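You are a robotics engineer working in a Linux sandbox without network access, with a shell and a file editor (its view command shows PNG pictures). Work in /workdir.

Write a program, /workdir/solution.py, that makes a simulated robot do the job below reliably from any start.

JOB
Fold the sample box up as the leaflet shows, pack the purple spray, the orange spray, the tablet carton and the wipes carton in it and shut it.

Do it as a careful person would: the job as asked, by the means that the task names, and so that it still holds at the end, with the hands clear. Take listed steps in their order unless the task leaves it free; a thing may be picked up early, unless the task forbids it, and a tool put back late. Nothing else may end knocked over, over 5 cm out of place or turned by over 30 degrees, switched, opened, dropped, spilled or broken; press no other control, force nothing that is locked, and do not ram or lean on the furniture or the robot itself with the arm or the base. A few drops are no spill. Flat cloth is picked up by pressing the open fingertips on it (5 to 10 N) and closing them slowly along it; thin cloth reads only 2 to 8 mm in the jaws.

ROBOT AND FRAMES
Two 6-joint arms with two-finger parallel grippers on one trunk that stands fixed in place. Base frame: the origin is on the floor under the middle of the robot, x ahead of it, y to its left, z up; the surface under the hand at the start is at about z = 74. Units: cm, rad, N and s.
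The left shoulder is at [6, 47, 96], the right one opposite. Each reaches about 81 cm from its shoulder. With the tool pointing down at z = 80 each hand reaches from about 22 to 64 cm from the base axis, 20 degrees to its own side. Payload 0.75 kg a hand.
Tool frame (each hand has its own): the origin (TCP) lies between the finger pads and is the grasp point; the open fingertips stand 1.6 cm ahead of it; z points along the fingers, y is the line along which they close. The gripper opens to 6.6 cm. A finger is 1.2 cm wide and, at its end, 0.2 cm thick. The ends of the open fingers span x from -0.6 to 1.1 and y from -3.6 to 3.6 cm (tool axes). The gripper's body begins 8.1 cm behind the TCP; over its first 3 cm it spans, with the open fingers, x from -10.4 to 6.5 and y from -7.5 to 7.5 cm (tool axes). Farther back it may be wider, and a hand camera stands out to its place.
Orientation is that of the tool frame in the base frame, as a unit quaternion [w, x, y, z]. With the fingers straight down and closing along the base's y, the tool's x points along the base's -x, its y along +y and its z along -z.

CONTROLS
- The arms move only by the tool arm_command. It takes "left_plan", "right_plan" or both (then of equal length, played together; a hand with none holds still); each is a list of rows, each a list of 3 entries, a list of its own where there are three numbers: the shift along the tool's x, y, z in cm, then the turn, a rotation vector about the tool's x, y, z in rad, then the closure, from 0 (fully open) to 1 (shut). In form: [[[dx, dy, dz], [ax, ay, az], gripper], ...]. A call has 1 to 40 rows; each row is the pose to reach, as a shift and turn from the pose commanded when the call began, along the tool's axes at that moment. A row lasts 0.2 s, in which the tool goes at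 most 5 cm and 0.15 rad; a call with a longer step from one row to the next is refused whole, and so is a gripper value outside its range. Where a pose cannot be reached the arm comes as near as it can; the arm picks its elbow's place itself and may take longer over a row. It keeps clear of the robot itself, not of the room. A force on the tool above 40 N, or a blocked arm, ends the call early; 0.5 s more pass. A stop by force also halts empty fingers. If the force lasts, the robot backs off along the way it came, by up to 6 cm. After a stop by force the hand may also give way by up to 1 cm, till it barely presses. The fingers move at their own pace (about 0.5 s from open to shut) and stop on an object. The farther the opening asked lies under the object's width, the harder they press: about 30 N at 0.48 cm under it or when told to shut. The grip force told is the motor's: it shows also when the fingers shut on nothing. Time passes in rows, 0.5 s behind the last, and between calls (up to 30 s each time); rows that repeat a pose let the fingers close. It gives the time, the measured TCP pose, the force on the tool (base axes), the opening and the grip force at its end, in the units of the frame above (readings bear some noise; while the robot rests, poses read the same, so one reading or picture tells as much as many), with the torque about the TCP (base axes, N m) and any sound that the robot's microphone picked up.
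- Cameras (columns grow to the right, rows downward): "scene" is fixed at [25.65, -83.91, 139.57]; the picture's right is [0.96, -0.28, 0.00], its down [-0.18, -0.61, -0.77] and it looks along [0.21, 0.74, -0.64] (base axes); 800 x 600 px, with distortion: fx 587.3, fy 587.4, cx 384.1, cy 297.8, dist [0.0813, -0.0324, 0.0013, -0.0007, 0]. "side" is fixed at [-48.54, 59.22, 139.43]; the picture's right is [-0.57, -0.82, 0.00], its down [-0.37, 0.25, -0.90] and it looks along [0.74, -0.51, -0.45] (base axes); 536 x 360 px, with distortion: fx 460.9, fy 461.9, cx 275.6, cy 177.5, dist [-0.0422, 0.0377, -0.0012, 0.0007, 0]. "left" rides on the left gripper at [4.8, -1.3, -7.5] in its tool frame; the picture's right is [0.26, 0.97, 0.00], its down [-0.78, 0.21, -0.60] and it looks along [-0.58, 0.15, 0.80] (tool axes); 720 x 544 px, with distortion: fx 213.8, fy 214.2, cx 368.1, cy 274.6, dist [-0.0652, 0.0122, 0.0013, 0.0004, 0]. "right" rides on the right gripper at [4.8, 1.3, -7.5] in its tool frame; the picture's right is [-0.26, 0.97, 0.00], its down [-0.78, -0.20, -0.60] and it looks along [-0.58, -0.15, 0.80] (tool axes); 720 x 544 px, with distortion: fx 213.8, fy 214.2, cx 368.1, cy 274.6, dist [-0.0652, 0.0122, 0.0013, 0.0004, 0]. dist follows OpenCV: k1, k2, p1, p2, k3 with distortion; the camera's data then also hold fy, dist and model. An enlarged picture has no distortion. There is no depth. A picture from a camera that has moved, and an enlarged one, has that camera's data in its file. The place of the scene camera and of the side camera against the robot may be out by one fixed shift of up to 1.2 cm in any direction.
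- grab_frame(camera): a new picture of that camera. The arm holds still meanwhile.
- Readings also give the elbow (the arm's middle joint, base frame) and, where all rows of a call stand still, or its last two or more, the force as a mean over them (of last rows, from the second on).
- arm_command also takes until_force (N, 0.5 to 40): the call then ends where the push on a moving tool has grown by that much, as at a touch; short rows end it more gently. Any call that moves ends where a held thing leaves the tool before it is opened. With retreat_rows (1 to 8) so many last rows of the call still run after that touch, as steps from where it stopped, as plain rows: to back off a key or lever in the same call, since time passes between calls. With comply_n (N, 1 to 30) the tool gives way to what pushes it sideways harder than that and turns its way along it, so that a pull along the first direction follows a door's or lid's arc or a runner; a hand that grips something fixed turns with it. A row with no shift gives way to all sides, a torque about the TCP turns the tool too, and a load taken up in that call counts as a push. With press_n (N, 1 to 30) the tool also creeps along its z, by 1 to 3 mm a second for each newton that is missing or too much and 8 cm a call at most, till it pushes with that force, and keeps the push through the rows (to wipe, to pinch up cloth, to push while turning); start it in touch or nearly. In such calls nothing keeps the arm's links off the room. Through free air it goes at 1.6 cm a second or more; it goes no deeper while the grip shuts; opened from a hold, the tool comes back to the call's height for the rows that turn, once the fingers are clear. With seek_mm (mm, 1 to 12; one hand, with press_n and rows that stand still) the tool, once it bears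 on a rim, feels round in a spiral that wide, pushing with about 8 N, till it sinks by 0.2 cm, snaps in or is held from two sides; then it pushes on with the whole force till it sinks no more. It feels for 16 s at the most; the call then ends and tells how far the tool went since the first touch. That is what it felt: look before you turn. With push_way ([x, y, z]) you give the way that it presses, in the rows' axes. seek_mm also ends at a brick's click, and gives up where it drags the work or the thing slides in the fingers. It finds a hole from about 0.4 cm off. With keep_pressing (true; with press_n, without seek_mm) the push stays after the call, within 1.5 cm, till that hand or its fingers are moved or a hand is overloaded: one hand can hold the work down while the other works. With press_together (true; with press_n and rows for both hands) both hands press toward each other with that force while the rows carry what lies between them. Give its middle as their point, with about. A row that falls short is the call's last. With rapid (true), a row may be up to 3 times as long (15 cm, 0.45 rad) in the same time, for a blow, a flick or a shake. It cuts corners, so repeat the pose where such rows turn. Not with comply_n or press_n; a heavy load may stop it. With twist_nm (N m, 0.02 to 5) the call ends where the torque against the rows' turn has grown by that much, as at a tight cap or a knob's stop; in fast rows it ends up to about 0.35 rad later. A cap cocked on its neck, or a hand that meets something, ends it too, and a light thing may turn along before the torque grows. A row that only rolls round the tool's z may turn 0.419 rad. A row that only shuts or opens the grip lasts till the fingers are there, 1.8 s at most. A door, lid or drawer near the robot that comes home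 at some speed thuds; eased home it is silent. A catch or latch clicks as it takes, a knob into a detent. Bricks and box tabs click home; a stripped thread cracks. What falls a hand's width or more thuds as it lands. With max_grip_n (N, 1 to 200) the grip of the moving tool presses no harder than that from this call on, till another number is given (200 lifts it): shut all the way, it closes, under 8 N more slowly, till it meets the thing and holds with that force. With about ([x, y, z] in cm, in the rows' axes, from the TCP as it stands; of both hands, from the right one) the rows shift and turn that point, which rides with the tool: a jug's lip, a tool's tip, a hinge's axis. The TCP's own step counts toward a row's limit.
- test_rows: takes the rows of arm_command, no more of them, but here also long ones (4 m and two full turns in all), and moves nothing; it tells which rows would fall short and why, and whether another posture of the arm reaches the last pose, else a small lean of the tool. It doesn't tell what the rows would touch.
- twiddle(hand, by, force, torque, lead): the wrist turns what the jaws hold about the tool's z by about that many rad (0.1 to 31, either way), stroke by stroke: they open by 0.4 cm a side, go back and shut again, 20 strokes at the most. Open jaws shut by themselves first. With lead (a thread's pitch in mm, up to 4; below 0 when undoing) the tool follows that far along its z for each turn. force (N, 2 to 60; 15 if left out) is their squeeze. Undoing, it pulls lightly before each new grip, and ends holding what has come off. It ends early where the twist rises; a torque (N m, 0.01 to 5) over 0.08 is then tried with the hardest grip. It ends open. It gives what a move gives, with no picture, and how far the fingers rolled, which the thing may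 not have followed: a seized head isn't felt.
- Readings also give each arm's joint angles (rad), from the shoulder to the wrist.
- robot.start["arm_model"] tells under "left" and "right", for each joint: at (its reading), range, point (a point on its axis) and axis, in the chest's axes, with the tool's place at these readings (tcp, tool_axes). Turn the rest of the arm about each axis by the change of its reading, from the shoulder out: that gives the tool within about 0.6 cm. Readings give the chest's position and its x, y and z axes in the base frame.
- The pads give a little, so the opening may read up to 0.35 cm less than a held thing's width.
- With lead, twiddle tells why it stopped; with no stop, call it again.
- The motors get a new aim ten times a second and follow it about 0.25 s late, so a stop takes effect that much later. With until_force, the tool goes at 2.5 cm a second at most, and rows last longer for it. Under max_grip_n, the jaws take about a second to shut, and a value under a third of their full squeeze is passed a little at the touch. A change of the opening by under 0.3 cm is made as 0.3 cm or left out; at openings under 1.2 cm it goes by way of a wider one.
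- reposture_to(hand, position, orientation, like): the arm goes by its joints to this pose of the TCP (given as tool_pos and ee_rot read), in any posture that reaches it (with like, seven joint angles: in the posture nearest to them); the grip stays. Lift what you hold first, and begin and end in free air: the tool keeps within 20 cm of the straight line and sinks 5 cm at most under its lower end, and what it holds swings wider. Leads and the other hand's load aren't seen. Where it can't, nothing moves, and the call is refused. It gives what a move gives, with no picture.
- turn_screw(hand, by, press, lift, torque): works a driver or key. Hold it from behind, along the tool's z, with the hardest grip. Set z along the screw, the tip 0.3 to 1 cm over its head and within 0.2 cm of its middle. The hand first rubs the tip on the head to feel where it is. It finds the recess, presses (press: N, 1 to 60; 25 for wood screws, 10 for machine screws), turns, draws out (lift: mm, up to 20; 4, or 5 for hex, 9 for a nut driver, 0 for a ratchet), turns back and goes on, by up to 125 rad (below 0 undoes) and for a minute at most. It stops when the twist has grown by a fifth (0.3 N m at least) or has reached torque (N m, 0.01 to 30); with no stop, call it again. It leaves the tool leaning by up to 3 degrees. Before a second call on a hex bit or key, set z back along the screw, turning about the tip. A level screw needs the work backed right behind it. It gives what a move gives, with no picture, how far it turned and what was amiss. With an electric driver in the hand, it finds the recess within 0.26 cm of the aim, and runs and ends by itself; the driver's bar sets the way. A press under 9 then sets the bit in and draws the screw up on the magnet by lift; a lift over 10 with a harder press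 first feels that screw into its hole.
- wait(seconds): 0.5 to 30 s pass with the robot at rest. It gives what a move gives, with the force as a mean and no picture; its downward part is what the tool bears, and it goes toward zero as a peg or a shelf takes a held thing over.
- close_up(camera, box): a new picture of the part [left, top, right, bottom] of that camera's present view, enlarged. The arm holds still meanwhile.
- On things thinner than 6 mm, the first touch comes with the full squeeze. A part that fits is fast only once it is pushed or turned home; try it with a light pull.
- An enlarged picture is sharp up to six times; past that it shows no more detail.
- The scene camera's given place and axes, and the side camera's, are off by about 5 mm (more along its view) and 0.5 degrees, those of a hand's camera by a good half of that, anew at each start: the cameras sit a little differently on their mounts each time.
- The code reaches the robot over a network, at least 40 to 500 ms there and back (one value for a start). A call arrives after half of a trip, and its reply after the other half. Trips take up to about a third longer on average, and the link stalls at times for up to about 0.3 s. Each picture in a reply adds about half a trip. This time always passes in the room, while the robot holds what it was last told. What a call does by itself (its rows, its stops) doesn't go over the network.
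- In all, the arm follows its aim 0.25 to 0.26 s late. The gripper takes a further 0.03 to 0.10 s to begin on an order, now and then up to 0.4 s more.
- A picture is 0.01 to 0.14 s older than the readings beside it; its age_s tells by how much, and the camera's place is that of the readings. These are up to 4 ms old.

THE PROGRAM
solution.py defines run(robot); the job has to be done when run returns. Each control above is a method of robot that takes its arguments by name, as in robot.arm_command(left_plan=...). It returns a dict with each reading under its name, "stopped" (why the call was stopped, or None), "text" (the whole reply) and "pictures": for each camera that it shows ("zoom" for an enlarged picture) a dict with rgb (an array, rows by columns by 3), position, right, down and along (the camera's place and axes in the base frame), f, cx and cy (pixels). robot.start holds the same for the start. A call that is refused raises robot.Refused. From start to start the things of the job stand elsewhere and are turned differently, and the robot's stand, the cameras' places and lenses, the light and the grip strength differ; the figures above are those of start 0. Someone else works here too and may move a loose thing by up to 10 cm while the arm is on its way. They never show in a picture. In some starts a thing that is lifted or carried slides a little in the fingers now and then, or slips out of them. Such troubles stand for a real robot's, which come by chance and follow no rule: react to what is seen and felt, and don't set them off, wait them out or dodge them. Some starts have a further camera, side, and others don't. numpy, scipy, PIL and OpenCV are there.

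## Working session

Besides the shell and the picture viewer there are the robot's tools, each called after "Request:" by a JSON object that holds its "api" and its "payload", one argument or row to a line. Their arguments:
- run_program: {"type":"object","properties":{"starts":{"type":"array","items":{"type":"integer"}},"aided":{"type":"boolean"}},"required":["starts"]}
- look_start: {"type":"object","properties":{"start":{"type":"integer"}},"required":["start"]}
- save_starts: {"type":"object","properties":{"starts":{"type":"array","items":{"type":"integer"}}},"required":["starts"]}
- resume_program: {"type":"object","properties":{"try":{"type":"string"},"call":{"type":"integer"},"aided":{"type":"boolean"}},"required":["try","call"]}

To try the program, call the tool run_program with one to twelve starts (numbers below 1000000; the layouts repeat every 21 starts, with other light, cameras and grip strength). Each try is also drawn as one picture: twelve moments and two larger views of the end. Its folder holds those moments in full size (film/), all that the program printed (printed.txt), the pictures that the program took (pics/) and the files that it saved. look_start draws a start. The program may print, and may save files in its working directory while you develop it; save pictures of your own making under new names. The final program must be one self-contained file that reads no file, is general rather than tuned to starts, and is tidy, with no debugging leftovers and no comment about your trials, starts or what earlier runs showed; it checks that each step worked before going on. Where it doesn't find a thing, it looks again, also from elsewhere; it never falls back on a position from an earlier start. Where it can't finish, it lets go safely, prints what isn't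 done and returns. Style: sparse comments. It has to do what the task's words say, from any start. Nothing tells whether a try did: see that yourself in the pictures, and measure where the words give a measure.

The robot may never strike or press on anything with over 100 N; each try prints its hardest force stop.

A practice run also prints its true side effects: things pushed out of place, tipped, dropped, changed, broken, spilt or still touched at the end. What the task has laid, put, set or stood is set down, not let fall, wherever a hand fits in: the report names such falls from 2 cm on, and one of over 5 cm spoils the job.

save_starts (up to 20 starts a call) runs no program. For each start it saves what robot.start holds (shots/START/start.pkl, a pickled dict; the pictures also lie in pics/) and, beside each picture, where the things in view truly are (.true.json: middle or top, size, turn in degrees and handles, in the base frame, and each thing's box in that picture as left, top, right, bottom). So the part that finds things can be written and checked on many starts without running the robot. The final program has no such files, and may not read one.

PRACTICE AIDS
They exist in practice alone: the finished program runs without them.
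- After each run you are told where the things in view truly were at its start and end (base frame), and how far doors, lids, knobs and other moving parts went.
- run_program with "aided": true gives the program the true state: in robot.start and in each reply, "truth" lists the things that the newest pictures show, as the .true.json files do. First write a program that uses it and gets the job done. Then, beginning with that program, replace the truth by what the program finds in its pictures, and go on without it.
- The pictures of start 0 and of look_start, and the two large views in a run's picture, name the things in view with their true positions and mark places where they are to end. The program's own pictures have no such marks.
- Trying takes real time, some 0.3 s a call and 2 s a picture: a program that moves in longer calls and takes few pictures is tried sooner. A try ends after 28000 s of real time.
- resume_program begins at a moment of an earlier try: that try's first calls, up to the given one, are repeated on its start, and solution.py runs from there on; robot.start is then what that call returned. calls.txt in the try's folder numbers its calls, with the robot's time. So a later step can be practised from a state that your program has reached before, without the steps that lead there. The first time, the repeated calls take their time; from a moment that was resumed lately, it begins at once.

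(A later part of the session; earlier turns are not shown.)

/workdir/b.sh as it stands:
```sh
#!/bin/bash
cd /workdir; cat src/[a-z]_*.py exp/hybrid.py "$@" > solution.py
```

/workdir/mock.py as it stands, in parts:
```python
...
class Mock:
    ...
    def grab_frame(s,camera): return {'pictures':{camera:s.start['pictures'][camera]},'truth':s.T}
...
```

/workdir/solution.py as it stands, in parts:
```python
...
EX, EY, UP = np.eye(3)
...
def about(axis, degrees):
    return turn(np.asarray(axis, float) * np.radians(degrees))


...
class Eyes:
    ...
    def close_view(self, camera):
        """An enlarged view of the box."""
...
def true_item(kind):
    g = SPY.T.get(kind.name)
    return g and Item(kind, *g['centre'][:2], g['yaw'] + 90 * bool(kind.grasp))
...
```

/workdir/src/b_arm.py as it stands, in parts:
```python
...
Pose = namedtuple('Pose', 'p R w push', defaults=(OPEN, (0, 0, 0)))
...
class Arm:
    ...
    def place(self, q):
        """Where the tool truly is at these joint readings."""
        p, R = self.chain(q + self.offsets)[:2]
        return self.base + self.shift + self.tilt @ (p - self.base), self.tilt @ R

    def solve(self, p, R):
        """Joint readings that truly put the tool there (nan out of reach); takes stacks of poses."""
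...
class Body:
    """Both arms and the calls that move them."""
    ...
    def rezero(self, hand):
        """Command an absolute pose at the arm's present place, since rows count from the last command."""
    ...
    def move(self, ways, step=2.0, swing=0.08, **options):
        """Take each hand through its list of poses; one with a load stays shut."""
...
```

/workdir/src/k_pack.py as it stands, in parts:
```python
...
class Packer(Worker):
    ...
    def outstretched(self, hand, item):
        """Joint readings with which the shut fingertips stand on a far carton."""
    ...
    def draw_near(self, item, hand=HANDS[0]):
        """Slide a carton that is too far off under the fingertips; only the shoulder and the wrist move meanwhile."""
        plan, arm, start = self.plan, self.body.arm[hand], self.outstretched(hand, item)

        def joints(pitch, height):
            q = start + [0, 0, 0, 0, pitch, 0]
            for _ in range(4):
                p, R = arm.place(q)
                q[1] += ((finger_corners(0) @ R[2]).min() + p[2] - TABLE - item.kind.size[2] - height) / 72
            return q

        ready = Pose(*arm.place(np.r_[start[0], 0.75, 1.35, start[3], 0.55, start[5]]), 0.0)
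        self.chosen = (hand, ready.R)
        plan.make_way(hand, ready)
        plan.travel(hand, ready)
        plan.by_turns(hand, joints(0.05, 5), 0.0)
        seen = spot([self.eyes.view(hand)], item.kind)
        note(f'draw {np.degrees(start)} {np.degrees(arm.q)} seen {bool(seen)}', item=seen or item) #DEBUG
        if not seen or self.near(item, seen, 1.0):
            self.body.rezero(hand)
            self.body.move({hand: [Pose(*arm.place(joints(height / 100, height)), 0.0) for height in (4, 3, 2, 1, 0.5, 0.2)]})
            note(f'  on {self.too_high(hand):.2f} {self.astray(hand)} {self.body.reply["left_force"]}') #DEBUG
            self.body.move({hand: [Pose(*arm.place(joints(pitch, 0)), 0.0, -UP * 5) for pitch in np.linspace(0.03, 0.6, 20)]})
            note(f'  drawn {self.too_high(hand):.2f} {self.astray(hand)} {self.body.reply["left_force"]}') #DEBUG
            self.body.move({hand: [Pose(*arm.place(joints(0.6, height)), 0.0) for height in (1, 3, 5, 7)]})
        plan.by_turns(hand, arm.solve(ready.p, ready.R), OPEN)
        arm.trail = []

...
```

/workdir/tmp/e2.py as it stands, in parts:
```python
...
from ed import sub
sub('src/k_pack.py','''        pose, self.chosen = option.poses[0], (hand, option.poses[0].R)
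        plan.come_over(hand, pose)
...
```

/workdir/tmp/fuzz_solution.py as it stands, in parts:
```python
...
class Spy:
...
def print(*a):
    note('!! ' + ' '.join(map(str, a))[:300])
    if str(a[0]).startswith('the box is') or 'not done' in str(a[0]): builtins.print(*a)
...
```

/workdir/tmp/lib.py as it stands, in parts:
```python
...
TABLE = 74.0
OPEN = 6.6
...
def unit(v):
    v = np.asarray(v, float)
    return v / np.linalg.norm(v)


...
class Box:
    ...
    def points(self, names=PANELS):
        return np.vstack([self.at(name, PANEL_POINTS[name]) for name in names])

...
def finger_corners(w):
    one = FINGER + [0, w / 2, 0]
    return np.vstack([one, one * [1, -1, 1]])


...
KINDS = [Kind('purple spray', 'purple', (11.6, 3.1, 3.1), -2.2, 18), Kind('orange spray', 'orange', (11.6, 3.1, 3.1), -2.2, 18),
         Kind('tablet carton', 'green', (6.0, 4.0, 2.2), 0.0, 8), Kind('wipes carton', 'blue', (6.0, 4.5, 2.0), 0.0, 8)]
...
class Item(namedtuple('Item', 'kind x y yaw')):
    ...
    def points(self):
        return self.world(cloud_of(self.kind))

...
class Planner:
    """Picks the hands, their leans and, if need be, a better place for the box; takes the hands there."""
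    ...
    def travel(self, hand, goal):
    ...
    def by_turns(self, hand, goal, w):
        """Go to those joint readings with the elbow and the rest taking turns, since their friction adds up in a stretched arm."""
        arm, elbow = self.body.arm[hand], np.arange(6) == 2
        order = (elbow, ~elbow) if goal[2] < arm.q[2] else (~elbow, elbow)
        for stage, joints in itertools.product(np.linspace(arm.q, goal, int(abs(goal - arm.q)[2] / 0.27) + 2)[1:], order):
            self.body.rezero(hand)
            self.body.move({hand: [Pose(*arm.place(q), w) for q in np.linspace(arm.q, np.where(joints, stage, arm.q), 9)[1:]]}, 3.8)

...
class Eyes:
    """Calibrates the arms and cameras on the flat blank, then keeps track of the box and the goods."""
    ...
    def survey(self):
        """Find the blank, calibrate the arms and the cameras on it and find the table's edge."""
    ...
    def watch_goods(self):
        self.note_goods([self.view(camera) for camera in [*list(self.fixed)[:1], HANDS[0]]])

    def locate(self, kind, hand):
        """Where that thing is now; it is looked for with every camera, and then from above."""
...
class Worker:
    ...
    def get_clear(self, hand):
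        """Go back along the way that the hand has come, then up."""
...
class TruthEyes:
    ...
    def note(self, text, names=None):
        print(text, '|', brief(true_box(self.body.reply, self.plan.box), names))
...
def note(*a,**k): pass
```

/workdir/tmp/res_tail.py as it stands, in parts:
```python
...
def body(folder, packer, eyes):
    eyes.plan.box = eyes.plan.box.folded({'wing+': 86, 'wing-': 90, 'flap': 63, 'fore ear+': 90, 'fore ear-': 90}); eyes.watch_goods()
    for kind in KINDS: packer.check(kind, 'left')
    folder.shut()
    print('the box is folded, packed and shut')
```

Request:
{"api": "run_program", "payload": {
  "starts": [63,6,54],
  "aided": true
}}

```text
start 63: the program ran to its end; ended at 182 s after 139 calls; force stops 0; side effects: none; picture: runs/106_start63/film.png
truly, at the start (base frame, cm): sample box middle [43.4, -14.5, 74.1], turned 165.0 degrees; purple spray middle [31.5, 19.7, 76.1], turned -25.0 degrees; sample box inside top [43.3, -14.6, 74.3], turned 165.0 degrees; orange spray middle [37.3, 17.0, 76.1], turned -25.0 degrees; tablet carton middle [66.2, 16.3, 75.1], turned 137.0 degrees; wipes carton middle [54.1, 18.5, 75.0], turned 91.0 degrees; sample box right side middle [31.7, -11.3, 74.1], turned to 0.0 degrees (shut 90.0, open 0.0); sample box right back ear middle [29.0, -21.4, 74.1], turned to 0.0 degrees (shut 90.0, open 0.0); sample box right front ear middle [34.6, -0.9, 74.1], turned to -0.0 degrees (shut 90.0, open 0.0); sample box back wall middle [40.6, -24.7, 74.1], turned to -0.0 degrees (shut 90.0, open 0.0); sample box front wall middle [46.2, -4.3, 74.1], turned to -0.0 degrees (shut 90.0, open 0.0); sample box right lid wing middle [27.2, -31.7, 74.1], turned to 0.0 degrees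 (shut 90.0, open 0.0); sample box wall top middle [46.9, -1.6, 74.1], turned to -0.0 degrees (shut 90.0, open 0.0); bottle rest middle [34.3, 18.3, 74.6], turned -25.0 degrees; sample box inner wall middle [47.6, 1.0, 74.1], turned to 0.0 degrees (shut 90.0, open 0.0); sample box lid middle [37.9, -34.4, 74.1], turned to 0.0 degrees (shut 90.0, open 0.0)
truly, at the end (base frame, cm): sample box middle [43.4, -14.5, 74.1], turned 165.0 degrees; purple spray middle [31.5, 19.7, 76.1], turned -25.0 degrees; sample box inside top [43.3, -14.6, 74.3], turned 165.0 degrees; orange spray middle [37.3, 17.0, 76.1], turned -25.0 degrees; tablet carton middle [57.0, 21.1, 75.1], turned 137.0 degrees; wipes carton middle [52.3, 18.4, 75.0], turned 111.0 degrees; sample box inner wall middle [47.6, 1.0, 74.1], turned to 0.0 degrees (shut 90.0, open 0.0); sample box right lid wing middle [27.2, -31.7, 74.1], turned to 0.0 degrees (shut 90.0, open 0.0); sample box wall top middle [46.9, -1.6, 74.1], turned to -0.0 degrees (shut 90.0, open 0.0); bottle rest middle [34.3, 18.3, 74.6], turned -25.0 degrees; sample box lid middle [37.9, -34.4, 74.1], turned to 0.0 degrees (shut 90.0, open 0.0); sample box lid flap middle [35.4, -43.6, 74.1], turned to 0.0 degrees (shut 90.0, open 0.0); sample box right back ear middle [29.0, -21.4, 74.1], turned to 0.0 degrees (shut 90.0, open 0.0); sample box left front ear middle [57.8, -7.3, 74.1], turned to -0.0 degrees (shut 90.0, open 0.0); sample box front wall middle [46.2, -4.3, 74.1], turned to -0.0 degrees (shut 90.0, open 0.0); sample box back wall middle [40.6, -24.7, 74.1], turned to -0.0 degrees (shut 90.0, open 0.0)
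truly, parts that move: sample box right side turns from 90 (shut) to 0 (open) degrees: 0 at the start, 0 to 0 on the way, 0 at the end; sample box right back ear turns from 90 (shut) to 0 (open) degrees: 0 at the start, 0 to 0 on the way, 0 at the end; sample box right front ear turns from 90 (shut) to 0 (open) degrees: -0 at the start, -0 to -0 on the way, -0 at the end; sample box back wall turns from 90 (shut) to 0 (open) degrees: -0 at the start, -0 to -0 on the way, -0 at the end; sample box front wall turns from 90 (shut) to 0 (open) degrees: -0 at the start, -0 to -0 on the way, -0 at the end; sample box right lid wing turns from 90 (shut) to 0 (open) degrees: 0 at the start, 0 to 0 on the way, 0 at the end; sample box wall top turns from 90 (shut) to 0 (open) degrees: -0 at the start, -0 to -0 on the way, -0 at the end; sample box inner wall turns from 90 (shut) to 0 (open) degrees: 0 at the start, 0 to 0 on the way, 0 at the end

start 6: the program ran to its end; ended at 198 s after 148 calls; force stops 0; side effects: none; picture: runs/106_start6/film.png
truly, at the start (base frame, cm): sample box middle [47.9, -7.4, 74.1], turned -165.0 degrees; purple spray middle [39.1, 17.7, 76.1], turned 92.0 degrees; sample box inside top [47.9, -7.5, 74.3], turned -165.0 degrees; orange spray middle [38.9, 24.1, 76.1], turned 92.0 degrees; tablet carton middle [71.8, 23.4, 75.1], turned 26.0 degrees; wipes carton middle [59.1, 24.7, 75.0], turned 72.0 degrees; bottle rest middle [39.1, 20.9, 74.6], turned 92.0 degrees; sample box right front ear middle [33.4, -0.2, 74.1], turned to -0.0 degrees (shut 90.0, open 0.0); sample box right side middle [36.3, -10.6, 74.1], turned to 0.0 degrees (shut 90.0, open 0.0); sample box front wall middle [45.1, 2.8, 74.1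], turned to -0.0 degrees (shut 90.0, open 0.0); sample box wall top middle [44.4, 5.5, 74.1], turned to -0.0 degrees (shut 90.0, open 0.0); sample box inner wall middle [43.7, 8.1, 74.1], turned to 0.0 degrees (shut 90.0, open 0.0); sample box right back ear middle [39.1, -20.7, 74.1], turned to 0.0 degrees (shut 90.0, open 0.0); sample box back wall middle [50.7, -17.6, 74.1], turned to -0.0 degrees (shut 90.0, open 0.0); sample box left front ear middle [56.7, 6.2, 74.1], turned to -0.0 degrees (shut 90.0, open 0.0)
truly, at the end (base frame, cm): sample box middle [47.9, -7.4, 74.1], turned -165.0 degrees; purple spray middle [39.1, 17.7, 76.1], turned 92.0 degrees; sample box inside top [47.9, -7.5, 74.3], turned -165.0 degrees; orange spray middle [38.9, 24.1, 76.1], turned 92.0 degrees; tablet carton middle [62.4, 26.9, 75.1], turned 26.0 degrees; wipes carton middle [56.8, 24.9, 75.0], turned 94.0 degrees; sample box left front ear middle [56.7, 6.2, 74.1], turned to -0.0 degrees (shut 90.0, open 0.0); bottle rest middle [39.1, 20.9, 74.6], turned 92.0 degrees; sample box inner wall middle [43.7, 8.1, 74.1], turned to 0.0 degrees (shut 90.0, open 0.0); sample box wall top middle [44.4, 5.5, 74.1], turned to -0.0 degrees (shut 90.0, open 0.0); sample box right lid wing middle [42.8, -30.5, 74.1], turned to 0.0 degrees (shut 90.0, open 0.0); sample box front wall middle [45.1, 2.8, 74.1], turned to -0.0 degrees (shut 90.0, open 0.0); sample box right back ear middle [39.1, -20.7, 74.1], turned to 0.0 degrees (shut 90.0, open 0.0); sample box left side middle [59.5, -4.2, 74.1], turned to 0.0 degrees (shut 90.0, open 0.0); box leaflet middle [76.4, -5.5, 87.3], turned -77.0 degrees; sample box right side middle [36.3, -10.6, 74.1], turned to 0.0 degrees (shut 90.0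, open 0.0)
truly, parts that move: sample box right front ear turns from 90 (shut) to 0 (open) degrees: -0 at the start, -0 to -0 on the way, -0 at the end; sample box right side turns from 90 (shut) to 0 (open) degrees: 0 at the start, 0 to 0 on the way, 0 at the end; sample box front wall turns from 90 (shut) to 0 (open) degrees: -0 at the start, -0 to -0 on the way, -0 at the end; sample box wall top turns from 90 (shut) to 0 (open) degrees: -0 at the start, -0 to -0 on the way, -0 at the end; sample box inner wall turns from 90 (shut) to 0 (open) degrees: 0 at the start, 0 to 0 on the way, 0 at the end; sample box right back ear turns from 90 (shut) to 0 (open) degrees: 0 at the start, 0 to 0 on the way, 0 at the end; sample box back wall turns from 90 (shut) to 0 (open) degrees: -0 at the start, -0 to -0 on the way, -0 at the end; sample box left front ear turns from 90 (shut) to 0 (open) degrees: -0 at the start, -0 to -0 on the way, -0 at the end

start 54: the program ran to its end; ended at 202 s after 139 calls; force stops 0; side effects: none; picture: runs/106_start54/film.png
truly, at the start (base frame, cm): sample box middle [43.3, -13.0, 74.1], turned -166.0 degrees; purple spray middle [35.7, 20.6, 76.1], turned -85.0 degrees; sample box inside top [43.3, -13.2, 74.3], turned -166.0 degrees; orange spray middle [36.3, 14.2, 76.1], turned -85.0 degrees; tablet carton middle [55.4, 9.2, 75.1], turned 5.0 degrees; wipes carton middle [59.6, 18.4, 75.0], turned -99.0 degrees; bottle rest middle [35.9, 17.4, 74.6], turned -85.0 degrees; sample box right side middle [31.6, -15.9, 74.1], turned to 0.0 degrees (shut 90.0, open 0.0); sample box right front ear middle [29.1, -5.5, 74.1], turned to -0.0 degrees (shut 90.0, open 0.0); sample box front wall middle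 [40.8, -2.8, 74.1], turned to -0.0 degrees (shut 90.0, open 0.0); sample box wall top middle [40.2, -0.1, 74.1], turned to -0.0 degrees (shut 90.0, open 0.0); sample box inner wall middle [39.5, 2.5, 74.1], turned to 0.0 degrees (shut 90.0, open 0.0); sample box right back ear middle [34.1, -26.1, 74.1], turned to 0.0 degrees (shut 90.0, open 0.0); sample box back wall middle [45.8, -23.3, 74.1], turned to -0.0 degrees (shut 90.0, open 0.0); sample box left side middle [55.0, -10.2, 74.1], turned to 0.0 degrees (shut 90.0, open 0.0); sample box left front ear middle [52.5, 0.2, 74.1], turned to -0.0 degrees (shut 90.0, open 0.0)
truly, at the end (base frame, cm): sample box middle [43.3, -13.0, 74.1], turned -166.0 degrees; purple spray middle [35.7, 20.6, 76.1], turned -85.0 degrees; sample box inside top [43.3, -13.2, 74.3], turned -166.0 degrees; orange spray middle [36.3, 14.2, 76.1], turned -85.0 degrees; tablet carton middle [47.0, 15.7, 75.1], turned 5.0 degrees; wipes carton middle [59.6, 18.4, 75.0], turned -99.0 degrees; sample box left front ear middle [52.5, 0.2, 74.1], turned to -0.0 degrees (shut 90.0, open 0.0); sample box inner wall middle [39.5, 2.5, 74.1], turned to 0.0 degrees (shut 90.0, open 0.0); sample box wall top middle [40.2, -0.1, 74.1], turned to -0.0 degrees (shut 90.0, open 0.0); sample box front wall middle [40.8, -2.8, 74.1], turned to -0.0 degrees (shut 90.0, open 0.0); bottle rest middle [35.9, 17.4, 74.6], turned -85.0 degrees; sample box left side middle [55.0, -10.2, 74.1], turned to 0.0 degrees (shut 90.0, open 0.0); sample box right lid wing middle [37.5, -36.0, 74.1], turned to 0.0 degrees (shut 90.0, open 0.0); sample box right back ear middle [34.1, -26.1, 74.1], turned to 0.0 degrees (shut 90.0, open 0.0); sample box right front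 ear middle [29.1, -5.5, 74.1], turned to -0.0 degrees (shut 90.0, open 0.0); sample box right side middle [31.6, -15.9, 74.1], turned to 0.0 degrees (shut 90.0, open 0.0)
truly, parts that move: sample box right side turns from 90 (shut) to 0 (open) degrees: 0 at the start, 0 to 0 on the way, 0 at the end; sample box right front ear turns from 90 (shut) to 0 (open) degrees: -0 at the start, -0 to -0 on the way, -0 at the end; sample box front wall turns from 90 (shut) to 0 (open) degrees: -0 at the start, -0 to -0 on the way, -0 at the end; sample box wall top turns from 90 (shut) to 0 (open) degrees: -0 at the start, -0 to -0 on the way, -0 at the end; sample box inner wall turns from 90 (shut) to 0 (open) degrees: 0 at the start, 0 to 0 on the way, 0 at the end; sample box right back ear turns from 90 (shut) to 0 (open) degrees: 0 at the start, 0 to 0 on the way, 0 at the end; sample box back wall turns from 90 (shut) to 0 (open) degrees: -0 at the start, -0 to -0 on the way, -0 at the end; sample box left side turns from 90 (shut) to 0 (open) degrees: 0 at the start, 0 to 0 on the way, 0 at the end
```

```bash
cd /workdir && for s in 63 6 54; do echo == $s; grep -v register runs/106_start$s/log.txt | sed 's/  */ /g' | cut -c1-230 | sed 3,4d; done
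```

```text
== 63
 0 0 home (43.9,-14.9,-15) | (43.4,-14.5,-15) 
 110 144 surveyed (43.6,-14.2,-15) -15.01 edge 25.0 fixed ['scene', 'side'] n [13, 13] misfit 0.77 | (43.4,-14.5,-15) 
 113 144 tablet carton 67.3 | err -0.2,0.2,7 true 66.2,16.3,75.1,137 tilt 0
 123 161 draw [27.12 54.04 66.06 -0.54 20.97 -4.82] [27.01 49.4 66.25 -0.03 23.85 -5.49] seen True | err -0.1,0.4,1 true 66.2,16.3,75.1,137 tilt 0
 126 165 on -0.24 [ 0.01 0.15 -0. ] [-7.0, 2.9, 7.3]
 128 170 drawn -0.04 [-0.15 0.09 -0. ] [10.2, -6.5, -4.2]
 137 180 tablet carton 56.9 | err -0.2,0.3,0 true 57.0,21.1,75.1,137 tilt 0
 139 180 wipes carton 54.2 | err -0.2,0.2,1 true 52.3,18.4,75.0,111 tilt 0
== 6
 0 0 home (47.7,-8.1,15) | (47.9,-7.4,15) 
 108 147 surveyed (48.2,-7.2,15) 15.19 edge 30.0 fixed ['scene', 'side'] n [12, 12] misfit 0.91 | (47.9,-7.4,15) 
 111 147 tablet carton 70.4 | err 0.5,-0.0,4 true 71.8,23.4,75.1,26 tilt 0
 127 171 draw [18.2 58.87 58.13 4.19 21.11 -1.05] [18.32 54.28 58.35 3.65 23.44 -0.81] seen True | err 0.1,0.1,1 true 71.8,23.4,75.1,26 tilt 0
 130 175 on -0.34 [-0.08 0.18 -0. ] [-20.4, 5.2, 8.2]
 132 180 drawn -0.12 [-0.1 0.27 -0. ] [15.0, -4.7, -4.2]
 147 197 tablet carton 60.3 | err 0.4,0.1,0 true 62.4,26.9,75.1,26 tilt 0
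 148 197 wipes carton 55.4 | err 0.1,0.2,0 true 56.8,24.9,75.0,94 tilt 0
== 54
 0 0 home (44.1,-13.1,13) | (43.3,-13.0,14) 
 110 159 surveyed (43.4,-13.2,14) 13.61 edge 25.0 fixed ['scene', 'side'] n [13, 13] misfit 0.72 | (43.3,-13.0,14) 
 113 159 tablet carton 62.3 | err 0.1,-0.1,-6 true 55.4,9.2,75.1,5 tilt 0
 123 178 draw [38.23 46.81 78.98 -3.18 21.31 1.49] [38.29 41.17 79.56 -4.35 23.8 2.55] seen True | err 0.1,-0.1,-0 true 55.4,9.2,75.1,5 tilt 0
 126 183 on -0.11 [ 0.13 -0.17 -0. ] [-15.0, 11.1, 3.4]
 128 188 drawn 0.07 [ 0.23 -0.32 0. ] [12.5, -10.1, -7.9]
 138 200 tablet carton 51.8 | err 0.2,-0.2,1 true 47.0,15.7,75.1,5 tilt 0
 139 200 wipes carton 60.9 | err -0.0,-0.5,2 true 59.6,18.4,75.0,-99 tilt 0
```

```bash
cd /workdir && python3 - <<'E'
from tmp.ed import sub
sub('src/k_pack.py',"for pitch in np.linspace(0.03, 0.6, 20)]","for pitch in np.linspace(0.03, 0.45, 15)]")
sub('src/k_pack.py',"joints(0.6, height)","joints(0.45, height)")
E
cat > tmp/t_far.py <<'E'

def shove(packer, item, to):
    plan, hand = packer.plan, 'left'; arm = plan.body.arm[hand]
    out = unit((item.origin - arm.base) * [1, 1, 0]); ext = -((item.points() - item.origin) @ out).min()
    p = arm.base + out * min(to - ext + 0.3, 75.0)
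    start = packer.outstretched(hand, item._replace(x=p[0], y=p[1]))
    def joints(pitch, height):
        q = start + [0, 0, 0, 0, pitch, 0]
        for _ in range(4):
            p, R = arm.place(q); q[1] += ((finger_corners(0) @ R[2]).min() + p[2] - TABLE - 2.2 - height) / 72
        return q
    ready = Pose(*arm.place(np.r_[start[0], 0.75, 1.35, start[3], 0.55, start[5]]), 0.0)
    plan.travel(hand, ready); plan.by_turns(hand, joints(0.75, 5), 0.0); plan.body.rezero(hand)
    plan.body.move({hand: [Pose(*arm.place(joints(0.75, h)), 0.0) for h in (3, 1, 0, -1)]}); plan.body.rezero(hand)
    plan.body.move({hand: [Pose(*arm.place(joints(a, np.interp(a, (0, 0.2), (-0.4, -1)))), 0.0) for a in np.linspace(0.72, 0, 24)]}); plan.body.rezero(hand)
    plan.body.move({hand: [Pose(*arm.place(joints(a, h)), 0.0) for a, h in ((0.05, -0.3), (0.1, 1), (0.1, 4), (0.1, 7))]})
    plan.by_turns(hand, arm.solve(ready.p, ready.R), OPEN)

def run(robot):
    global SPY
    SPY = Spy(robot); eyes = Eyes(Planner(Body(SPY))); packer = Packer(eyes); plan = eyes.plan
    def where():
        item = eyes.locate(kind, 'left'); d = np.hypot(item.x - 6, item.y - 47); note(f'{kind.name} {d:.1f}', item=item); return item, d
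    try:
        eyes.survey(); eyes.watch_goods(); kind = KINDS[2]
        item, d = where()
        for to in (74, 76, 77.2):
            for _ in range(3):
                if d < to - 0.7:
                    try: shove(packer, item, min(to, d + 7.5))
                    except Trouble as why: print('shove', why); packer.get_clear('left')
                    item, d = where()
            for _ in range(4):
                try: packer.draw_near(item)
                except Trouble as why: print(why); packer.get_clear('left')
                item, d = where()
                if d < 72: break
    except Exception:
        import traceback; note('CRASH ' + traceback.format_exc())
E
./b.sh tmp/t_far.py
```

```text
(no output)
```

Request:
{"api": "run_program", "payload": {
  "starts": [63,6],
  "aided": true
}}

```text
start 63: the program ran to its end; ended at 1107 s after 892 calls; force stops 1, the hardest at 40 N; side effects: none; picture: runs/107_start63/film.png
truly, at the start (base frame, cm): sample box middle [43.4, -14.5, 74.1], turned 165.0 degrees; purple spray middle [31.5, 19.7, 76.1], turned -25.0 degrees; sample box inside top [43.3, -14.6, 74.3], turned 165.0 degrees; orange spray middle [37.3, 17.0, 76.1], turned -25.0 degrees; tablet carton middle [66.2, 16.3, 75.1], turned 137.0 degrees; wipes carton middle [54.1, 18.5, 75.0], turned 91.0 degrees; sample box right side middle [31.7, -11.3, 74.1], turned to 0.0 degrees (shut 90.0, open 0.0); sample box right back ear middle [29.0, -21.4, 74.1], turned to 0.0 degrees (shut 90.0, open 0.0); sample box right front ear middle [34.6, -0.9, 74.1], turned to -0.0 degrees (shut 90.0, open 0.0); sample box back wall middle [40.6, -24.7, 74.1], turned to -0.0 degrees (shut 90.0, open 0.0); sample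 box front wall middle [46.2, -4.3, 74.1], turned to -0.0 degrees (shut 90.0, open 0.0); sample box right lid wing middle [27.2, -31.7, 74.1], turned to 0.0 degrees (shut 90.0, open 0.0); sample box wall top middle [46.9, -1.6, 74.1], turned to -0.0 degrees (shut 90.0, open 0.0); bottle rest middle [34.3, 18.3, 74.6], turned -25.0 degrees; sample box inner wall middle [47.6, 1.0, 74.1], turned to 0.0 degrees (shut 90.0, open 0.0); sample box lid middle [37.9, -34.4, 74.1], turned to 0.0 degrees (shut 90.0, open 0.0)
truly, at the end (base frame, cm): sample box middle [43.4, -14.5, 74.1], turned 165.0 degrees; purple spray middle [31.5, 19.7, 76.1], turned -25.0 degrees; sample box inside top [43.3, -14.6, 74.3], turned 165.0 degrees; orange spray middle [37.3, 17.0, 76.1], turned -25.0 degrees; tablet carton middle [73.2, 9.7, 75.1], turned 139.0 degrees; wipes carton middle [54.0, 18.5, 75.0], turned 91.0 degrees; sample box inner wall middle [47.6, 1.0, 74.1], turned to 0.0 degrees (shut 90.0, open 0.0); sample box wall top middle [46.9, -1.6, 74.1], turned to -0.0 degrees (shut 90.0, open 0.0); sample box right lid wing middle [27.2, -31.7, 74.1], turned to 0.0 degrees (shut 90.0, open 0.0); bottle rest middle [34.3, 18.3, 74.6], turned -25.0 degrees; sample box left front ear middle [57.8, -7.3, 74.1], turned to -0.0 degrees (shut 90.0, open 0.0); sample box front wall middle [46.2, -4.3, 74.1], turned to -0.0 degrees (shut 90.0, open 0.0); sample box lid middle [37.9, -34.4, 74.1], turned to 0.0 degrees (shut 90.0, open 0.0); sample box lid flap middle [35.4, -43.6, 74.1], turned to 0.0 degrees (shut 90.0, open 0.0); sample box right back ear middle [29.0, -21.4, 74.1], turned to 0.0 degrees (shut 90.0, open 0.0); sample box back wall middle [40.6, -24.7, 74.1], turned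 to -0.0 degrees (shut 90.0, open 0.0)
truly, parts that move: sample box right side turns from 90 (shut) to 0 (open) degrees: 0 at the start, 0 to 0 on the way, 0 at the end; sample box right back ear turns from 90 (shut) to 0 (open) degrees: 0 at the start, 0 to 0 on the way, 0 at the end; sample box right front ear turns from 90 (shut) to 0 (open) degrees: -0 at the start, -0 to -0 on the way, -0 at the end; sample box back wall turns from 90 (shut) to 0 (open) degrees: -0 at the start, -0 to -0 on the way, -0 at the end; sample box front wall turns from 90 (shut) to 0 (open) degrees: -0 at the start, -0 to -0 on the way, -0 at the end; sample box right lid wing turns from 90 (shut) to 0 (open) degrees: 0 at the start, 0 to 0 on the way, 0 at the end; sample box wall top turns from 90 (shut) to 0 (open) degrees: -0 at the start, -0 to -0 on the way, -0 at the end; sample box inner wall turns from 90 (shut) to 0 (open) degrees: 0 at the start, 0 to 0 on the way, 0 at the end

start 6: the program ran to its end; ended at 818 s after 677 calls; force stops 0; side effects: none; picture: runs/107_start6/film.png
truly, at the start (base frame, cm): sample box middle [47.9, -7.4, 74.1], turned -165.0 degrees; purple spray middle [39.1, 17.7, 76.1], turned 92.0 degrees; sample box inside top [47.9, -7.5, 74.3], turned -165.0 degrees; orange spray middle [38.9, 24.1, 76.1], turned 92.0 degrees; tablet carton middle [71.8, 23.4, 75.1], turned 26.0 degrees; wipes carton middle [59.1, 24.7, 75.0], turned 72.0 degrees; bottle rest middle [39.1, 20.9, 74.6], turned 92.0 degrees; sample box right front ear middle [33.4, -0.2, 74.1], turned to -0.0 degrees (shut 90.0, open 0.0); sample box right side middle [36.3, -10.6, 74.1], turned to 0.0 degrees (shut 90.0, open 0.0); sample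 box front wall middle [45.1, 2.8, 74.1], turned to -0.0 degrees (shut 90.0, open 0.0); sample box wall top middle [44.4, 5.5, 74.1], turned to -0.0 degrees (shut 90.0, open 0.0); sample box inner wall middle [43.7, 8.1, 74.1], turned to 0.0 degrees (shut 90.0, open 0.0); sample box right back ear middle [39.1, -20.7, 74.1], turned to 0.0 degrees (shut 90.0, open 0.0); sample box back wall middle [50.7, -17.6, 74.1], turned to -0.0 degrees (shut 90.0, open 0.0); sample box left front ear middle [56.7, 6.2, 74.1], turned to -0.0 degrees (shut 90.0, open 0.0)
truly, at the end (base frame, cm): sample box middle [47.9, -7.4, 74.1], turned -165.0 degrees; purple spray middle [39.1, 17.7, 76.1], turned 92.0 degrees; sample box inside top [47.9, -7.5, 74.3], turned -165.0 degrees; orange spray middle [38.9, 24.1, 76.1], turned 92.0 degrees; tablet carton middle [77.0, 21.6, 75.1], turned 55.0 degrees; wipes carton middle [70.1, 20.3, 75.0], turned 39.0 degrees; sample box left front ear middle [56.7, 6.2, 74.1], turned to -0.0 degrees (shut 90.0, open 0.0); bottle rest middle [39.1, 20.9, 74.6], turned 92.0 degrees; sample box inner wall middle [43.7, 8.1, 74.1], turned to 0.0 degrees (shut 90.0, open 0.0); sample box wall top middle [44.4, 5.5, 74.1], turned to -0.0 degrees (shut 90.0, open 0.0); sample box right lid wing middle [42.8, -30.5, 74.1], turned to 0.0 degrees (shut 90.0, open 0.0); sample box front wall middle [45.1, 2.8, 74.1], turned to -0.0 degrees (shut 90.0, open 0.0); sample box right back ear middle [39.1, -20.7, 74.1], turned to 0.0 degrees (shut 90.0, open 0.0); sample box left side middle [59.5, -4.2, 74.1], turned to 0.0 degrees (shut 90.0, open 0.0); box leaflet middle [76.4, -5.5, 87.3], turned -77.0 degrees; sample box right side middle [36.3, -10.6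, 74.1], turned to 0.0 degrees (shut 90.0, open 0.0)
truly, parts that move: sample box right front ear turns from 90 (shut) to 0 (open) degrees: -0 at the start, -0 to -0 on the way, -0 at the end; sample box right side turns from 90 (shut) to 0 (open) degrees: 0 at the start, 0 to 0 on the way, 0 at the end; sample box front wall turns from 90 (shut) to 0 (open) degrees: -0 at the start, -0 to -0 on the way, -0 at the end; sample box wall top turns from 90 (shut) to 0 (open) degrees: -0 at the start, -0 to -0 on the way, -0 at the end; sample box inner wall turns from 90 (shut) to 0 (open) degrees: 0 at the start, 0 to 0 on the way, 0 at the end; sample box right back ear turns from 90 (shut) to 0 (open) degrees: 0 at the start, 0 to 0 on the way, 0 at the end; sample box back wall turns from 90 (shut) to 0 (open) degrees: -0 at the start, -0 to -0 on the way, -0 at the end; sample box left front ear turns from 90 (shut) to 0 (open) degrees: -0 at the start, -0 to -0 on the way, -0 at the end
```

```bash
cd /workdir && for s in 63 6; do echo == $s; grep -v register runs/107_start$s/log.txt | sed 's/  */ /g' | cut -c1-200 | sed 1,4d; done
```

```text
== 63
 113 142 tablet carton 67.4 | err 0.1,0.4,-2 true 66.2,16.3,75.1,137 tilt 0
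 150 195 tablet carton 72.4 | err -0.4,0.6,1 true 70.6,12.8,75.1,134 tilt 0
 187 241 tablet carton 72.0 | err -0.5,0.5,4 true 70.3,13.1,75.1,134 tilt 0
 224 288 tablet carton 73.3 | err -0.4,0.4,3 true 71.3,12.6,75.1,135 tilt 0
 240 306 draw [27.82 64.96 47.46 -0.39 20.69 -4.99] [27.69 60.59 47.68 -0.63 22.98 -4.47] seen True | err -0.2,0.4,1 true 71.3,12.6,75.1,135 tilt 0
 243 310 on -0.33 [-0.05 0.29 -0. ] [-14.4, 7.8, 8.4]
 245 314 drawn -0.03 [-0.06 0.16 -0. ] [15.3, -8.6, -3.5]
 260 331 tablet carton 66.8 | err -0.3,0.5,2 true 65.5,15.6,75.1,135 tilt 0
 297 377 tablet carton 73.1 | err -0.2,0.5,3 true 70.5,11.6,75.1,135 tilt 0
 334 424 tablet carton 74.9 | err -0.5,0.6,2 true 72.2,10.6,75.1,136 tilt 0
 371 470 tablet carton 75.1 | err -0.4,0.5,4 true 72.3,10.5,75.1,136 tilt 0
 393 495 draw [28.79 68.75 41.84 -0.39 18.53 -5.01] [28.72 63.9 42.2 0.18 20.53 -5.56] seen True | err -0.2,0.4,4 true 72.3,10.5,75.1,136 tilt 0
 396 499 on -0.43 [-0.15 0.17 -0. ] [-22.2, 11.8, 10.7]
 398 503 drawn -1.66 [-0.56 0.57 -0. ] [16.5, -8.3, -9.0]
 419 528 tablet carton 75.4 | err -0.4,0.5,0 true 72.5,10.3,75.1,138 tilt 0
 441 553 draw [28.84 69. 41.6 -0.4 18.01 -5.01] [28.73 64.62 41.34 0.02 20.56 -5.15] seen True | err -0.1,0.3,3 true 72.5,10.3,75.1,138 tilt 0
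 444 557 on -0.26 [-0.04 0.01 -0. ] [-16.0, 10.2, 8.8]
 446 560 drawn -1.67 [-0.62 0.75 -0. ] [2.4, -0.4, -8.3]
 467 585 tablet carton 75.4 | err -0.5,0.5,2 true 72.6,10.1,75.1,138 tilt 0
 489 610 draw [28.98 69.23 41.14 -0.39 18.25 -5.02] [28.95 64.86 40.98 -0.88 20.32 -4.72] seen True | err -0.1,0.4,1 true 72.6,10.1,75.1,138 tilt 0
 492 614 on -0.27 [-0.1 -0.04 -0. ] [1.8, -1.5, 5.0]
 494 618 drawn -1.71 [-0.61 0.51 -0. ] [17.4, -9.1, -9.7]
 515 642 tablet carton 75.7 | err -0.4,0.5,2 true 72.7,10.0,75.1,139 tilt 0
 537 667 draw [29.02 69.04 41.54 -0.4 18.04 -5.01] [28.92 64.45 40.77 -0.06 20.32 -5.63] seen True | err -0.1,0.3,3 true 72.7,10.0,75.1,139 tilt 0
 540 671 on -0.28 [ 0.02 0.25 -0. ] [-23.7, 12.4, 10.6]
 542 675 drawn -1.51 [-0.56 0.38 -0. ] [25.8, -14.8, -9.5]
 563 699 tablet carton 75.5 | err -0.6,0.6,4 true 72.7,10.0,75.1,139 tilt 0
 612 760 tablet carton 75.7 | err -0.6,0.6,3 true 72.9,9.9,75.1,139 tilt 0
 661 820 tablet carton 76.1 | err -0.5,0.6,2 true 73.2,9.7,75.1,139 tilt 0
 710 880 tablet carton 76.1 | err -0.6,0.6,4 true 73.2,9.7,75.1,139 tilt 0
 732 905 draw [29.04 69.12 41.07 -0.39 18.92 -5.02] [29. 64.38 41.83 -0.57 20.86 -5.05] seen True | err -0.2,0.5,0 true 73.2,9.7,75.1,139 tilt 0
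 735 909 on -0.17 [ 0.16 0.08 -0. ] [-23.5, 11.5, 8.6]
 737 913 drawn -0.94 [-0.21 0.27 -0. ] [11.5, -7.1, -8.2]
 742 918 !! stopped in row 5 (left hand): the force on the tool passed its limit at 40 N, of 12
 748 933 tablet carton 76.1 | err -0.6,0.5,2 true 73.2,9.7,75.1,139 tilt 0
 770 958 draw [29.04 69.02 41.57 -0.4 18.03 -5.01] [28.92 64.33 42.11 0.27 20.27 -5.78] seen True | err -0.3,0.5,1 true 73.2,9.7,75.1,139 tilt 0
 773 962 on -0.28 [ 0.15 0.24 -0. ] [-11.4, 6.8, 7.4]
 775 966 drawn -2.07 [-0.79 0.64 -0. ] [-1.8, 0.0, -9.2]
 796 990 tablet carton 76.1 | err -0.5,0.6,2 true 73.2,9.7,75.1,139 tilt 0
 818 1016 draw [28.95 69.03 41.55 -0.4 18.04 -5.01] [28.96 64.64 41.44 0.02 20.31 -5.68] seen True | err -0.2,0.5,0 true 73.2,9.7,75.1,139 tilt 0
 821 1019 on -0.22 [-0.07 -0.04 -0. ] [-15.6, 7.3, 8.6]
 823 1023 drawn -1.69 [-0.71 0.36 -0. ] [15.1, -9.6, -9.0]
 844 1048 tablet carton 76.1 | err -0.6,0.6,3 true 73.2,9.7,75.1,139 tilt 0
 866 1074 draw [28.98 69.1 41.12 -0.38 18.9 -5.02] [28.92 64.3 42.98 0.42 20.13 -6.05] seen True | err -0.2,0.5,0 true 73.2,9.7,75.1,139 tilt 0
 869 1078 on -0.12 [ 0.08 -0.01 -0. ] [-29.5, 15.4, 7.1]
 871 1082 drawn -0.77 [-0.1 0.07 -0. ] [26.2, -14.9, -11.0]
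 892 1106 tablet carton 76.0 | err -0.6,0.6,3 true 73.2,9.7,75.1,139 tilt 0
== 6
 111 143 tablet carton 70.5 | err 0.7,-0.1,-1 true 71.8,23.4,75.1,26 tilt 0
 148 195 tablet carton 74.8 | err 1.1,-0.1,67 true 75.5,22.5,75.1,36 tilt 0
 170 220 draw [17.75 67.86 43.88 4.87 19.01 -1.49] [17.8 63.34 44.16 4. 21.14 -0.53] seen True | err 0.3,0.1,2 true 75.5,22.5,75.1,36 tilt 0
 189 243 tablet carton 74.8 | err 1.1,-0.1,69 true 75.5,22.5,75.1,36 tilt 0
 211 269 draw [17.77 68.01 43.27 4.83 19.96 -1.46] [17.91 63.44 44.54 4.95 21.74 -1.78] seen True | err 0.2,0.0,3 true 75.5,22.5,75.1,36 tilt 0
 230 292 tablet carton 75.2 | err 1.6,-0.1,64 true 75.5,22.5,75.1,36 tilt 0
 252 317 draw [17.67 68.91 42.27 4.87 18.56 -1.5 ] [17.55 64.84 42.39 5.64 21.01 -2.33] seen True | err 0.2,0.1,2 true 75.5,22.5,75.1,36 tilt 0
 271 340 tablet carton 75.0 | err 1.3,-0.1,66 true 75.5,22.5,75.1,36 tilt 0
 293 365 draw [17.73 68.39 42.77 4.84 19.58 -1.46] [17.75 63.82 43.34 5.09 21.25 -2.06] seen True | err 0.2,-0.0,2 true 75.5,22.5,75.1,36 tilt 0
 312 388 tablet carton 75.0 | err 1.3,-0.1,63 true 75.5,22.5,75.1,36 tilt 0
 349 434 tablet carton 76.5 | err 1.1,-0.2,68 true 77.0,21.6,75.1,55 tilt 0
 371 460 draw [18.09 69.07 41.93 4.87 18.74 -1.49] [18.21 64.57 41.78 5.01 20.62 -1.81] seen True | err 0.3,0.1,1 true 77.0,21.6,75.1,55 tilt 0
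 390 482 tablet carton 76.6 | err 1.2,-0.2,68 true 77.0,21.6,75.1,55 tilt 0
 412 508 draw [18.09 69.08 41.9 4.86 18.76 -1.49] [18.16 64.87 41.5 4.45 20.8 -1.19] seen True | err 0.3,0.1,-0 true 77.0,21.6,75.1,55 tilt 0
 431 530 tablet carton 76.5 | err 1.2,0.1,47 true 77.0,21.6,75.1,55 tilt 0
 453 555 draw [17.89 69.06 41.95 4.87 18.73 -1.49] [18.05 64.93 41.7 3.96 20.89 -0.58] seen True | err 0.4,0.2,-1 true 77.0,21.6,75.1,55 tilt 0
 472 578 tablet carton 76.4 | err 1.0,-0.2,68 true 77.0,21.6,75.1,55 tilt 0
 494 603 draw [18.11 69.17 42.02 4.89 18.05 -1.51] [18.2 64.92 42.66 4.27 20. -1.05] seen True | err 0.2,0.0,0 true 77.0,21.6,75.1,55 tilt 0
 513 626 tablet carton 76.7 | err 1.3,-0.2,68 true 77.0,21.6,75.1,55 tilt 0
 535 651 draw [18.06 69.15 41.77 4.86 18.82 -1.48] [18.19 65.02 42.07 4.98 20.87 -1.71] seen True | err 0.3,0.1,0 true 77.0,21.6,75.1,55 tilt 0
 554 674 tablet carton 76.1 | err 0.7,0.1,47 true 77.0,21.6,75.1,55 tilt 0
 576 699 draw [18.02 69.03 42.32 4.9 17.9 -1.52] [18.02 64.61 42.7 4.88 20.49 -1.52] seen True | err 0.3,0.1,1 true 77.0,21.6,75.1,55 tilt 0
 595 722 tablet carton 76.7 | err 1.3,-0.2,65 true 77.0,21.6,75.1,55 tilt 0
 617 747 draw [18.05 69.08 42.21 4.9 17.95 -1.52] [18.19 64.47 42.52 3.62 20. -0.21] seen True | err 0.3,0.0,2 true 77.0,21.6,75.1,55 tilt 0
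 636 770 tablet carton 76.7 | err 1.3,-0.2,64 true 77.0,21.6,75.1,55 tilt 0
 658 795 draw [18.04 69.03 42.31 4.9 17.9 -1.52] [18.18 64.67 42.69 4.47 20.32 -1.16] seen True | err 0.3,0.1,1 true 77.0,21.6,75.1,55 tilt 0
 677 818 tablet carton 76.5 | err 1.1,-0.2,64 true 77.0,21.6,75.1,55 tilt 0
```

```bash
cd /workdir && cat exp/resume.py; cat tmp/body_shut.py; sed -n 368,374p runs/107_start63/calls.txt
```

```text
def run(robot):
    global SPY
    SPY = Spy(robot); S = STATE
    SPY.start = SPY.wait(seconds=0.5)
    eyes = Eyes.__new__(Eyes); plan = eyes.plan = Planner(Body(SPY)); eyes.body, eyes.robot = plan.body, SPY
    eyes.lens = {c: dict(p, rgb=np.zeros(p['shape'], 'u1')) for c, p in S['lens'].items()}
    eyes.white = {c: np.array(v, 'f4') for c, v in S['white'].items()}
    eyes.mount, eyes.fixed = [{c: tuple(map(np.array, v)) for c, v in S[k].items()} for k in ('mount', 'fixed')]
    eyes.errors, eyes.rest = {h: np.array(v) for h, v in S['errors'].items()}, {}
    for h in HANDS: plan.body.arm[h].calibrate(eyes.errors[h])
    plan.home, eyes.true_home, plan.table_edge = Box(*S['home']), Box(*S['true']), S['edge']
    for c in (*eyes.fixed, *HANDS): SPY.grab_frame(camera=c)
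    t = true_box(); plan.box = Box(*(np.array([t.x, t.y, t.yaw]) + eyes.bias), t.angles)
    note('resumed ' + brief(t))
    try: body(Folder(eyes), Packer(eyes), eyes)
    except Exception:
        import traceback
        note('CRASH ' + traceback.format_exc()); builtins.print('CRASH', traceback.format_exc().splitlines()[-1])
plain_note, ABORTS = note, ['  caught']
def note(text, *a, **k):
    plain_note(text, *a, **k)
    if ABORTS and text.startswith(ABORTS[0]):
        ABORTS.pop(0); raise Stopped('forced abort')
def body(folder, packer, eyes):
    eyes.plan.box = eyes.plan.box.folded({'wing+': 86, 'wing-': 90, 'flap': 63, 'fore ear+': 90, 'fore ear-': 90}); eyes.watch_goods()
    for kind in KINDS: packer.check(kind, 'left')
    folder.shut()
    print('the box is folded, packed and shut')
368 467.3 s reposture_to
369 467.6 s test_rows
370 469.9 s arm_command
371 470.1 s grab_frame
372 471.9 s reposture_to
373 472.1 s test_rows
374 474.0 s arm_command
```

```bash
cd /workdir && cat > tmp/body_far.py <<'E'
def body(folder, packer, eyes):
    plan, hand, kind = eyes.plan, 'left', KINDS[2]; B = plan.body; arm = B.arm[hand]
    item = eyes.locate(kind, hand); start = packer.outstretched(hand, item)
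    def joints(pitch, height):
        q = start + [0, 0, 0, 0, pitch, 0]
        for _ in range(4):
            p, R = arm.place(q); q[1] += ((finger_corners(0) @ R[2]).min() + p[2] - TABLE - 2.2 - height) / 72
        return q
    def look(what):
        for c in ('left', 'side'): eyes.close_view(c) if 0 else SPY.grab_frame(camera=c)
        pose = B.pose(hand); tips = finger_corners(0) @ pose.R.T + pose.p; tip = tips[np.argmin(tips[:, 2])]; t = true_item(kind)
        note(f'{what} tip {tip} in carton {(tip - t.origin) @ about(UP, t.yaw)} q {np.degrees(arm.q)} F {B.reply["left_force"]}', item=item)
    plan.by_turns(hand, joints(0.05, 5), 0.0); look('hover')
    B.rezero(hand)
    B.move({hand: [Pose(*arm.place(joints(h / 100, h)), 0.0) for h in (4, 3, 2, 1, 0.5, 0.2)]}); look('on')
    for a in np.linspace(0.03, 0.45, 15).reshape(-1, 3):
        B.move({hand: [Pose(*arm.place(joints(p, 0)), 0.0, -UP * 5) for p in a]}); look(f'{a[-1]:.2f}')
    B.move({hand: [Pose(*arm.place(joints(0.45, h)), 0.0) for h in (1, 3, 5, 7)]})
E
PYTHONPATH=$PYTHONPATH:. python3 mkres.py 107_start63 tmp/body_far.py && tail -c 300 solution.py
```

```text
)), 0.0) for h in (4, 3, 2, 1, 0.5, 0.2)]}); look('on')
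    for a in np.linspace(0.03, 0.45, 15).reshape(-1, 3):
        B.move({hand: [Pose(*arm.place(joints(p, 0)), 0.0, -UP * 5) for p in a]}); look(f'{a[-1]:.2f}')
    B.move({hand: [Pose(*arm.place(joints(0.45, h)), 0.0) for h in (1, 3, 5, 7)]})
```

Request:
{"api": "resume_program", "payload": {
  "try": "107_start63",
  "call": 371,
  "aided": true
}}

```text
start 63: the program ran to its end; ended at 514 s after 53 calls; force stops 0; side effects: none; picture: runs/108_start63/film.png
truly, at the start (base frame, cm): sample box middle [43.4, -14.5, 74.1], turned 165.0 degrees; purple spray middle [31.5, 19.7, 76.1], turned -25.0 degrees; sample box inside top [43.3, -14.6, 74.3], turned 165.0 degrees; orange spray middle [37.3, 17.0, 76.1], turned -25.0 degrees; tablet carton middle [66.2, 16.3, 75.1], turned 137.0 degrees; wipes carton middle [54.1, 18.5, 75.0], turned 91.0 degrees; sample box right side middle [31.7, -11.3, 74.1], turned to 0.0 degrees (shut 90.0, open 0.0); sample box right back ear middle [29.0, -21.4, 74.1], turned to 0.0 degrees (shut 90.0, open 0.0); sample box right front ear middle [34.6, -0.9, 74.1], turned to -0.0 degrees (shut 90.0, open 0.0); sample box back wall middle [40.6, -24.7, 74.1], turned to -0.0 degrees (shut 90.0, open 0.0); sample box front wall middle [46.2, -4.3, 74.1], turned to -0.0 degrees (shut 90.0, open 0.0); sample box right lid wing middle [27.2, -31.7, 74.1], turned to 0.0 degrees (shut 90.0, open 0.0); sample box wall top middle [46.9, -1.6, 74.1], turned to -0.0 degrees (shut 90.0, open 0.0); bottle rest middle [34.3, 18.3, 74.6], turned -25.0 degrees; sample box inner wall middle [47.6, 1.0, 74.1], turned to 0.0 degrees (shut 90.0, open 0.0); sample box lid middle [37.9, -34.4, 74.1], turned to 0.0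 degrees (shut 90.0, open 0.0)
truly, at the end (base frame, cm): sample box middle [43.4, -14.5, 74.1], turned 165.0 degrees; purple spray middle [31.5, 19.7, 76.1], turned -25.0 degrees; sample box inside top [43.3, -14.6, 74.3], turned 165.0 degrees; orange spray middle [37.3, 17.0, 76.1], turned -25.0 degrees; tablet carton middle [72.2, 10.3, 75.1], turned 139.0 degrees; wipes carton middle [54.0, 18.5, 75.0], turned 91.0 degrees; sample box right lid wing middle [27.2, -31.7, 74.1], turned to 0.0 degrees (shut 90.0, open 0.0); sample box left front ear middle [57.8, -7.3, 74.1], turned to -0.0 degrees (shut 90.0, open 0.0); sample box inner wall middle [47.6, 1.0, 74.1], turned to 0.0 degrees (shut 90.0, open 0.0); sample box lid middle [37.9, -34.4, 74.1], turned to 0.0 degrees (shut 90.0, open 0.0); sample box lid flap middle [35.4, -43.6, 74.1], turned to 0.0 degrees (shut 90.0, open 0.0); sample box wall top middle [46.9, -1.6, 74.1], turned to -0.0 degrees (shut 90.0, open 0.0); sample box right back ear middle [29.0, -21.4, 74.1], turned to 0.0 degrees (shut 90.0, open 0.0); sample box front wall middle [46.2, -4.3, 74.1], turned to -0.0 degrees (shut 90.0, open 0.0); sample box back wall middle [40.6, -24.7, 74.1], turned to -0.0 degrees (shut 90.0, open 0.0); box leaflet middle [75.3, -16.4, 87.3], turned -80.0 degrees
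truly, parts that move: sample box right side turns from 90 (shut) to 0 (open) degrees: 0 at the start, 0 to 0 on the way, 0 at the end; sample box right back ear turns from 90 (shut) to 0 (open) degrees: 0 at the start, 0 to 0 on the way, 0 at the end; sample box right front ear turns from 90 (shut) to 0 (open) degrees: -0 at the start, -0 to -0 on the way, -0 at the end; sample box back wall turns from 90 (shut) to 0 (open) degrees: -0 at the start, -0 to -0 on the way, -0 at the end; sample box front wall turns from 90 (shut) to 0 (open) degrees: -0 at the start, -0 to -0 on the way, -0 at the end; sample box right lid wing turns from 90 (shut) to 0 (open) degrees: 0 at the start, 0 to 0 on the way, 0 at the end; sample box wall top turns from 90 (shut) to 0 (open) degrees: -0 at the start, -0 to -0 on the way, -0 at the end; sample box inner wall turns from 90 (shut) to 0 (open) degrees: 0 at the start, 0 to 0 on the way, 0 at the end
```

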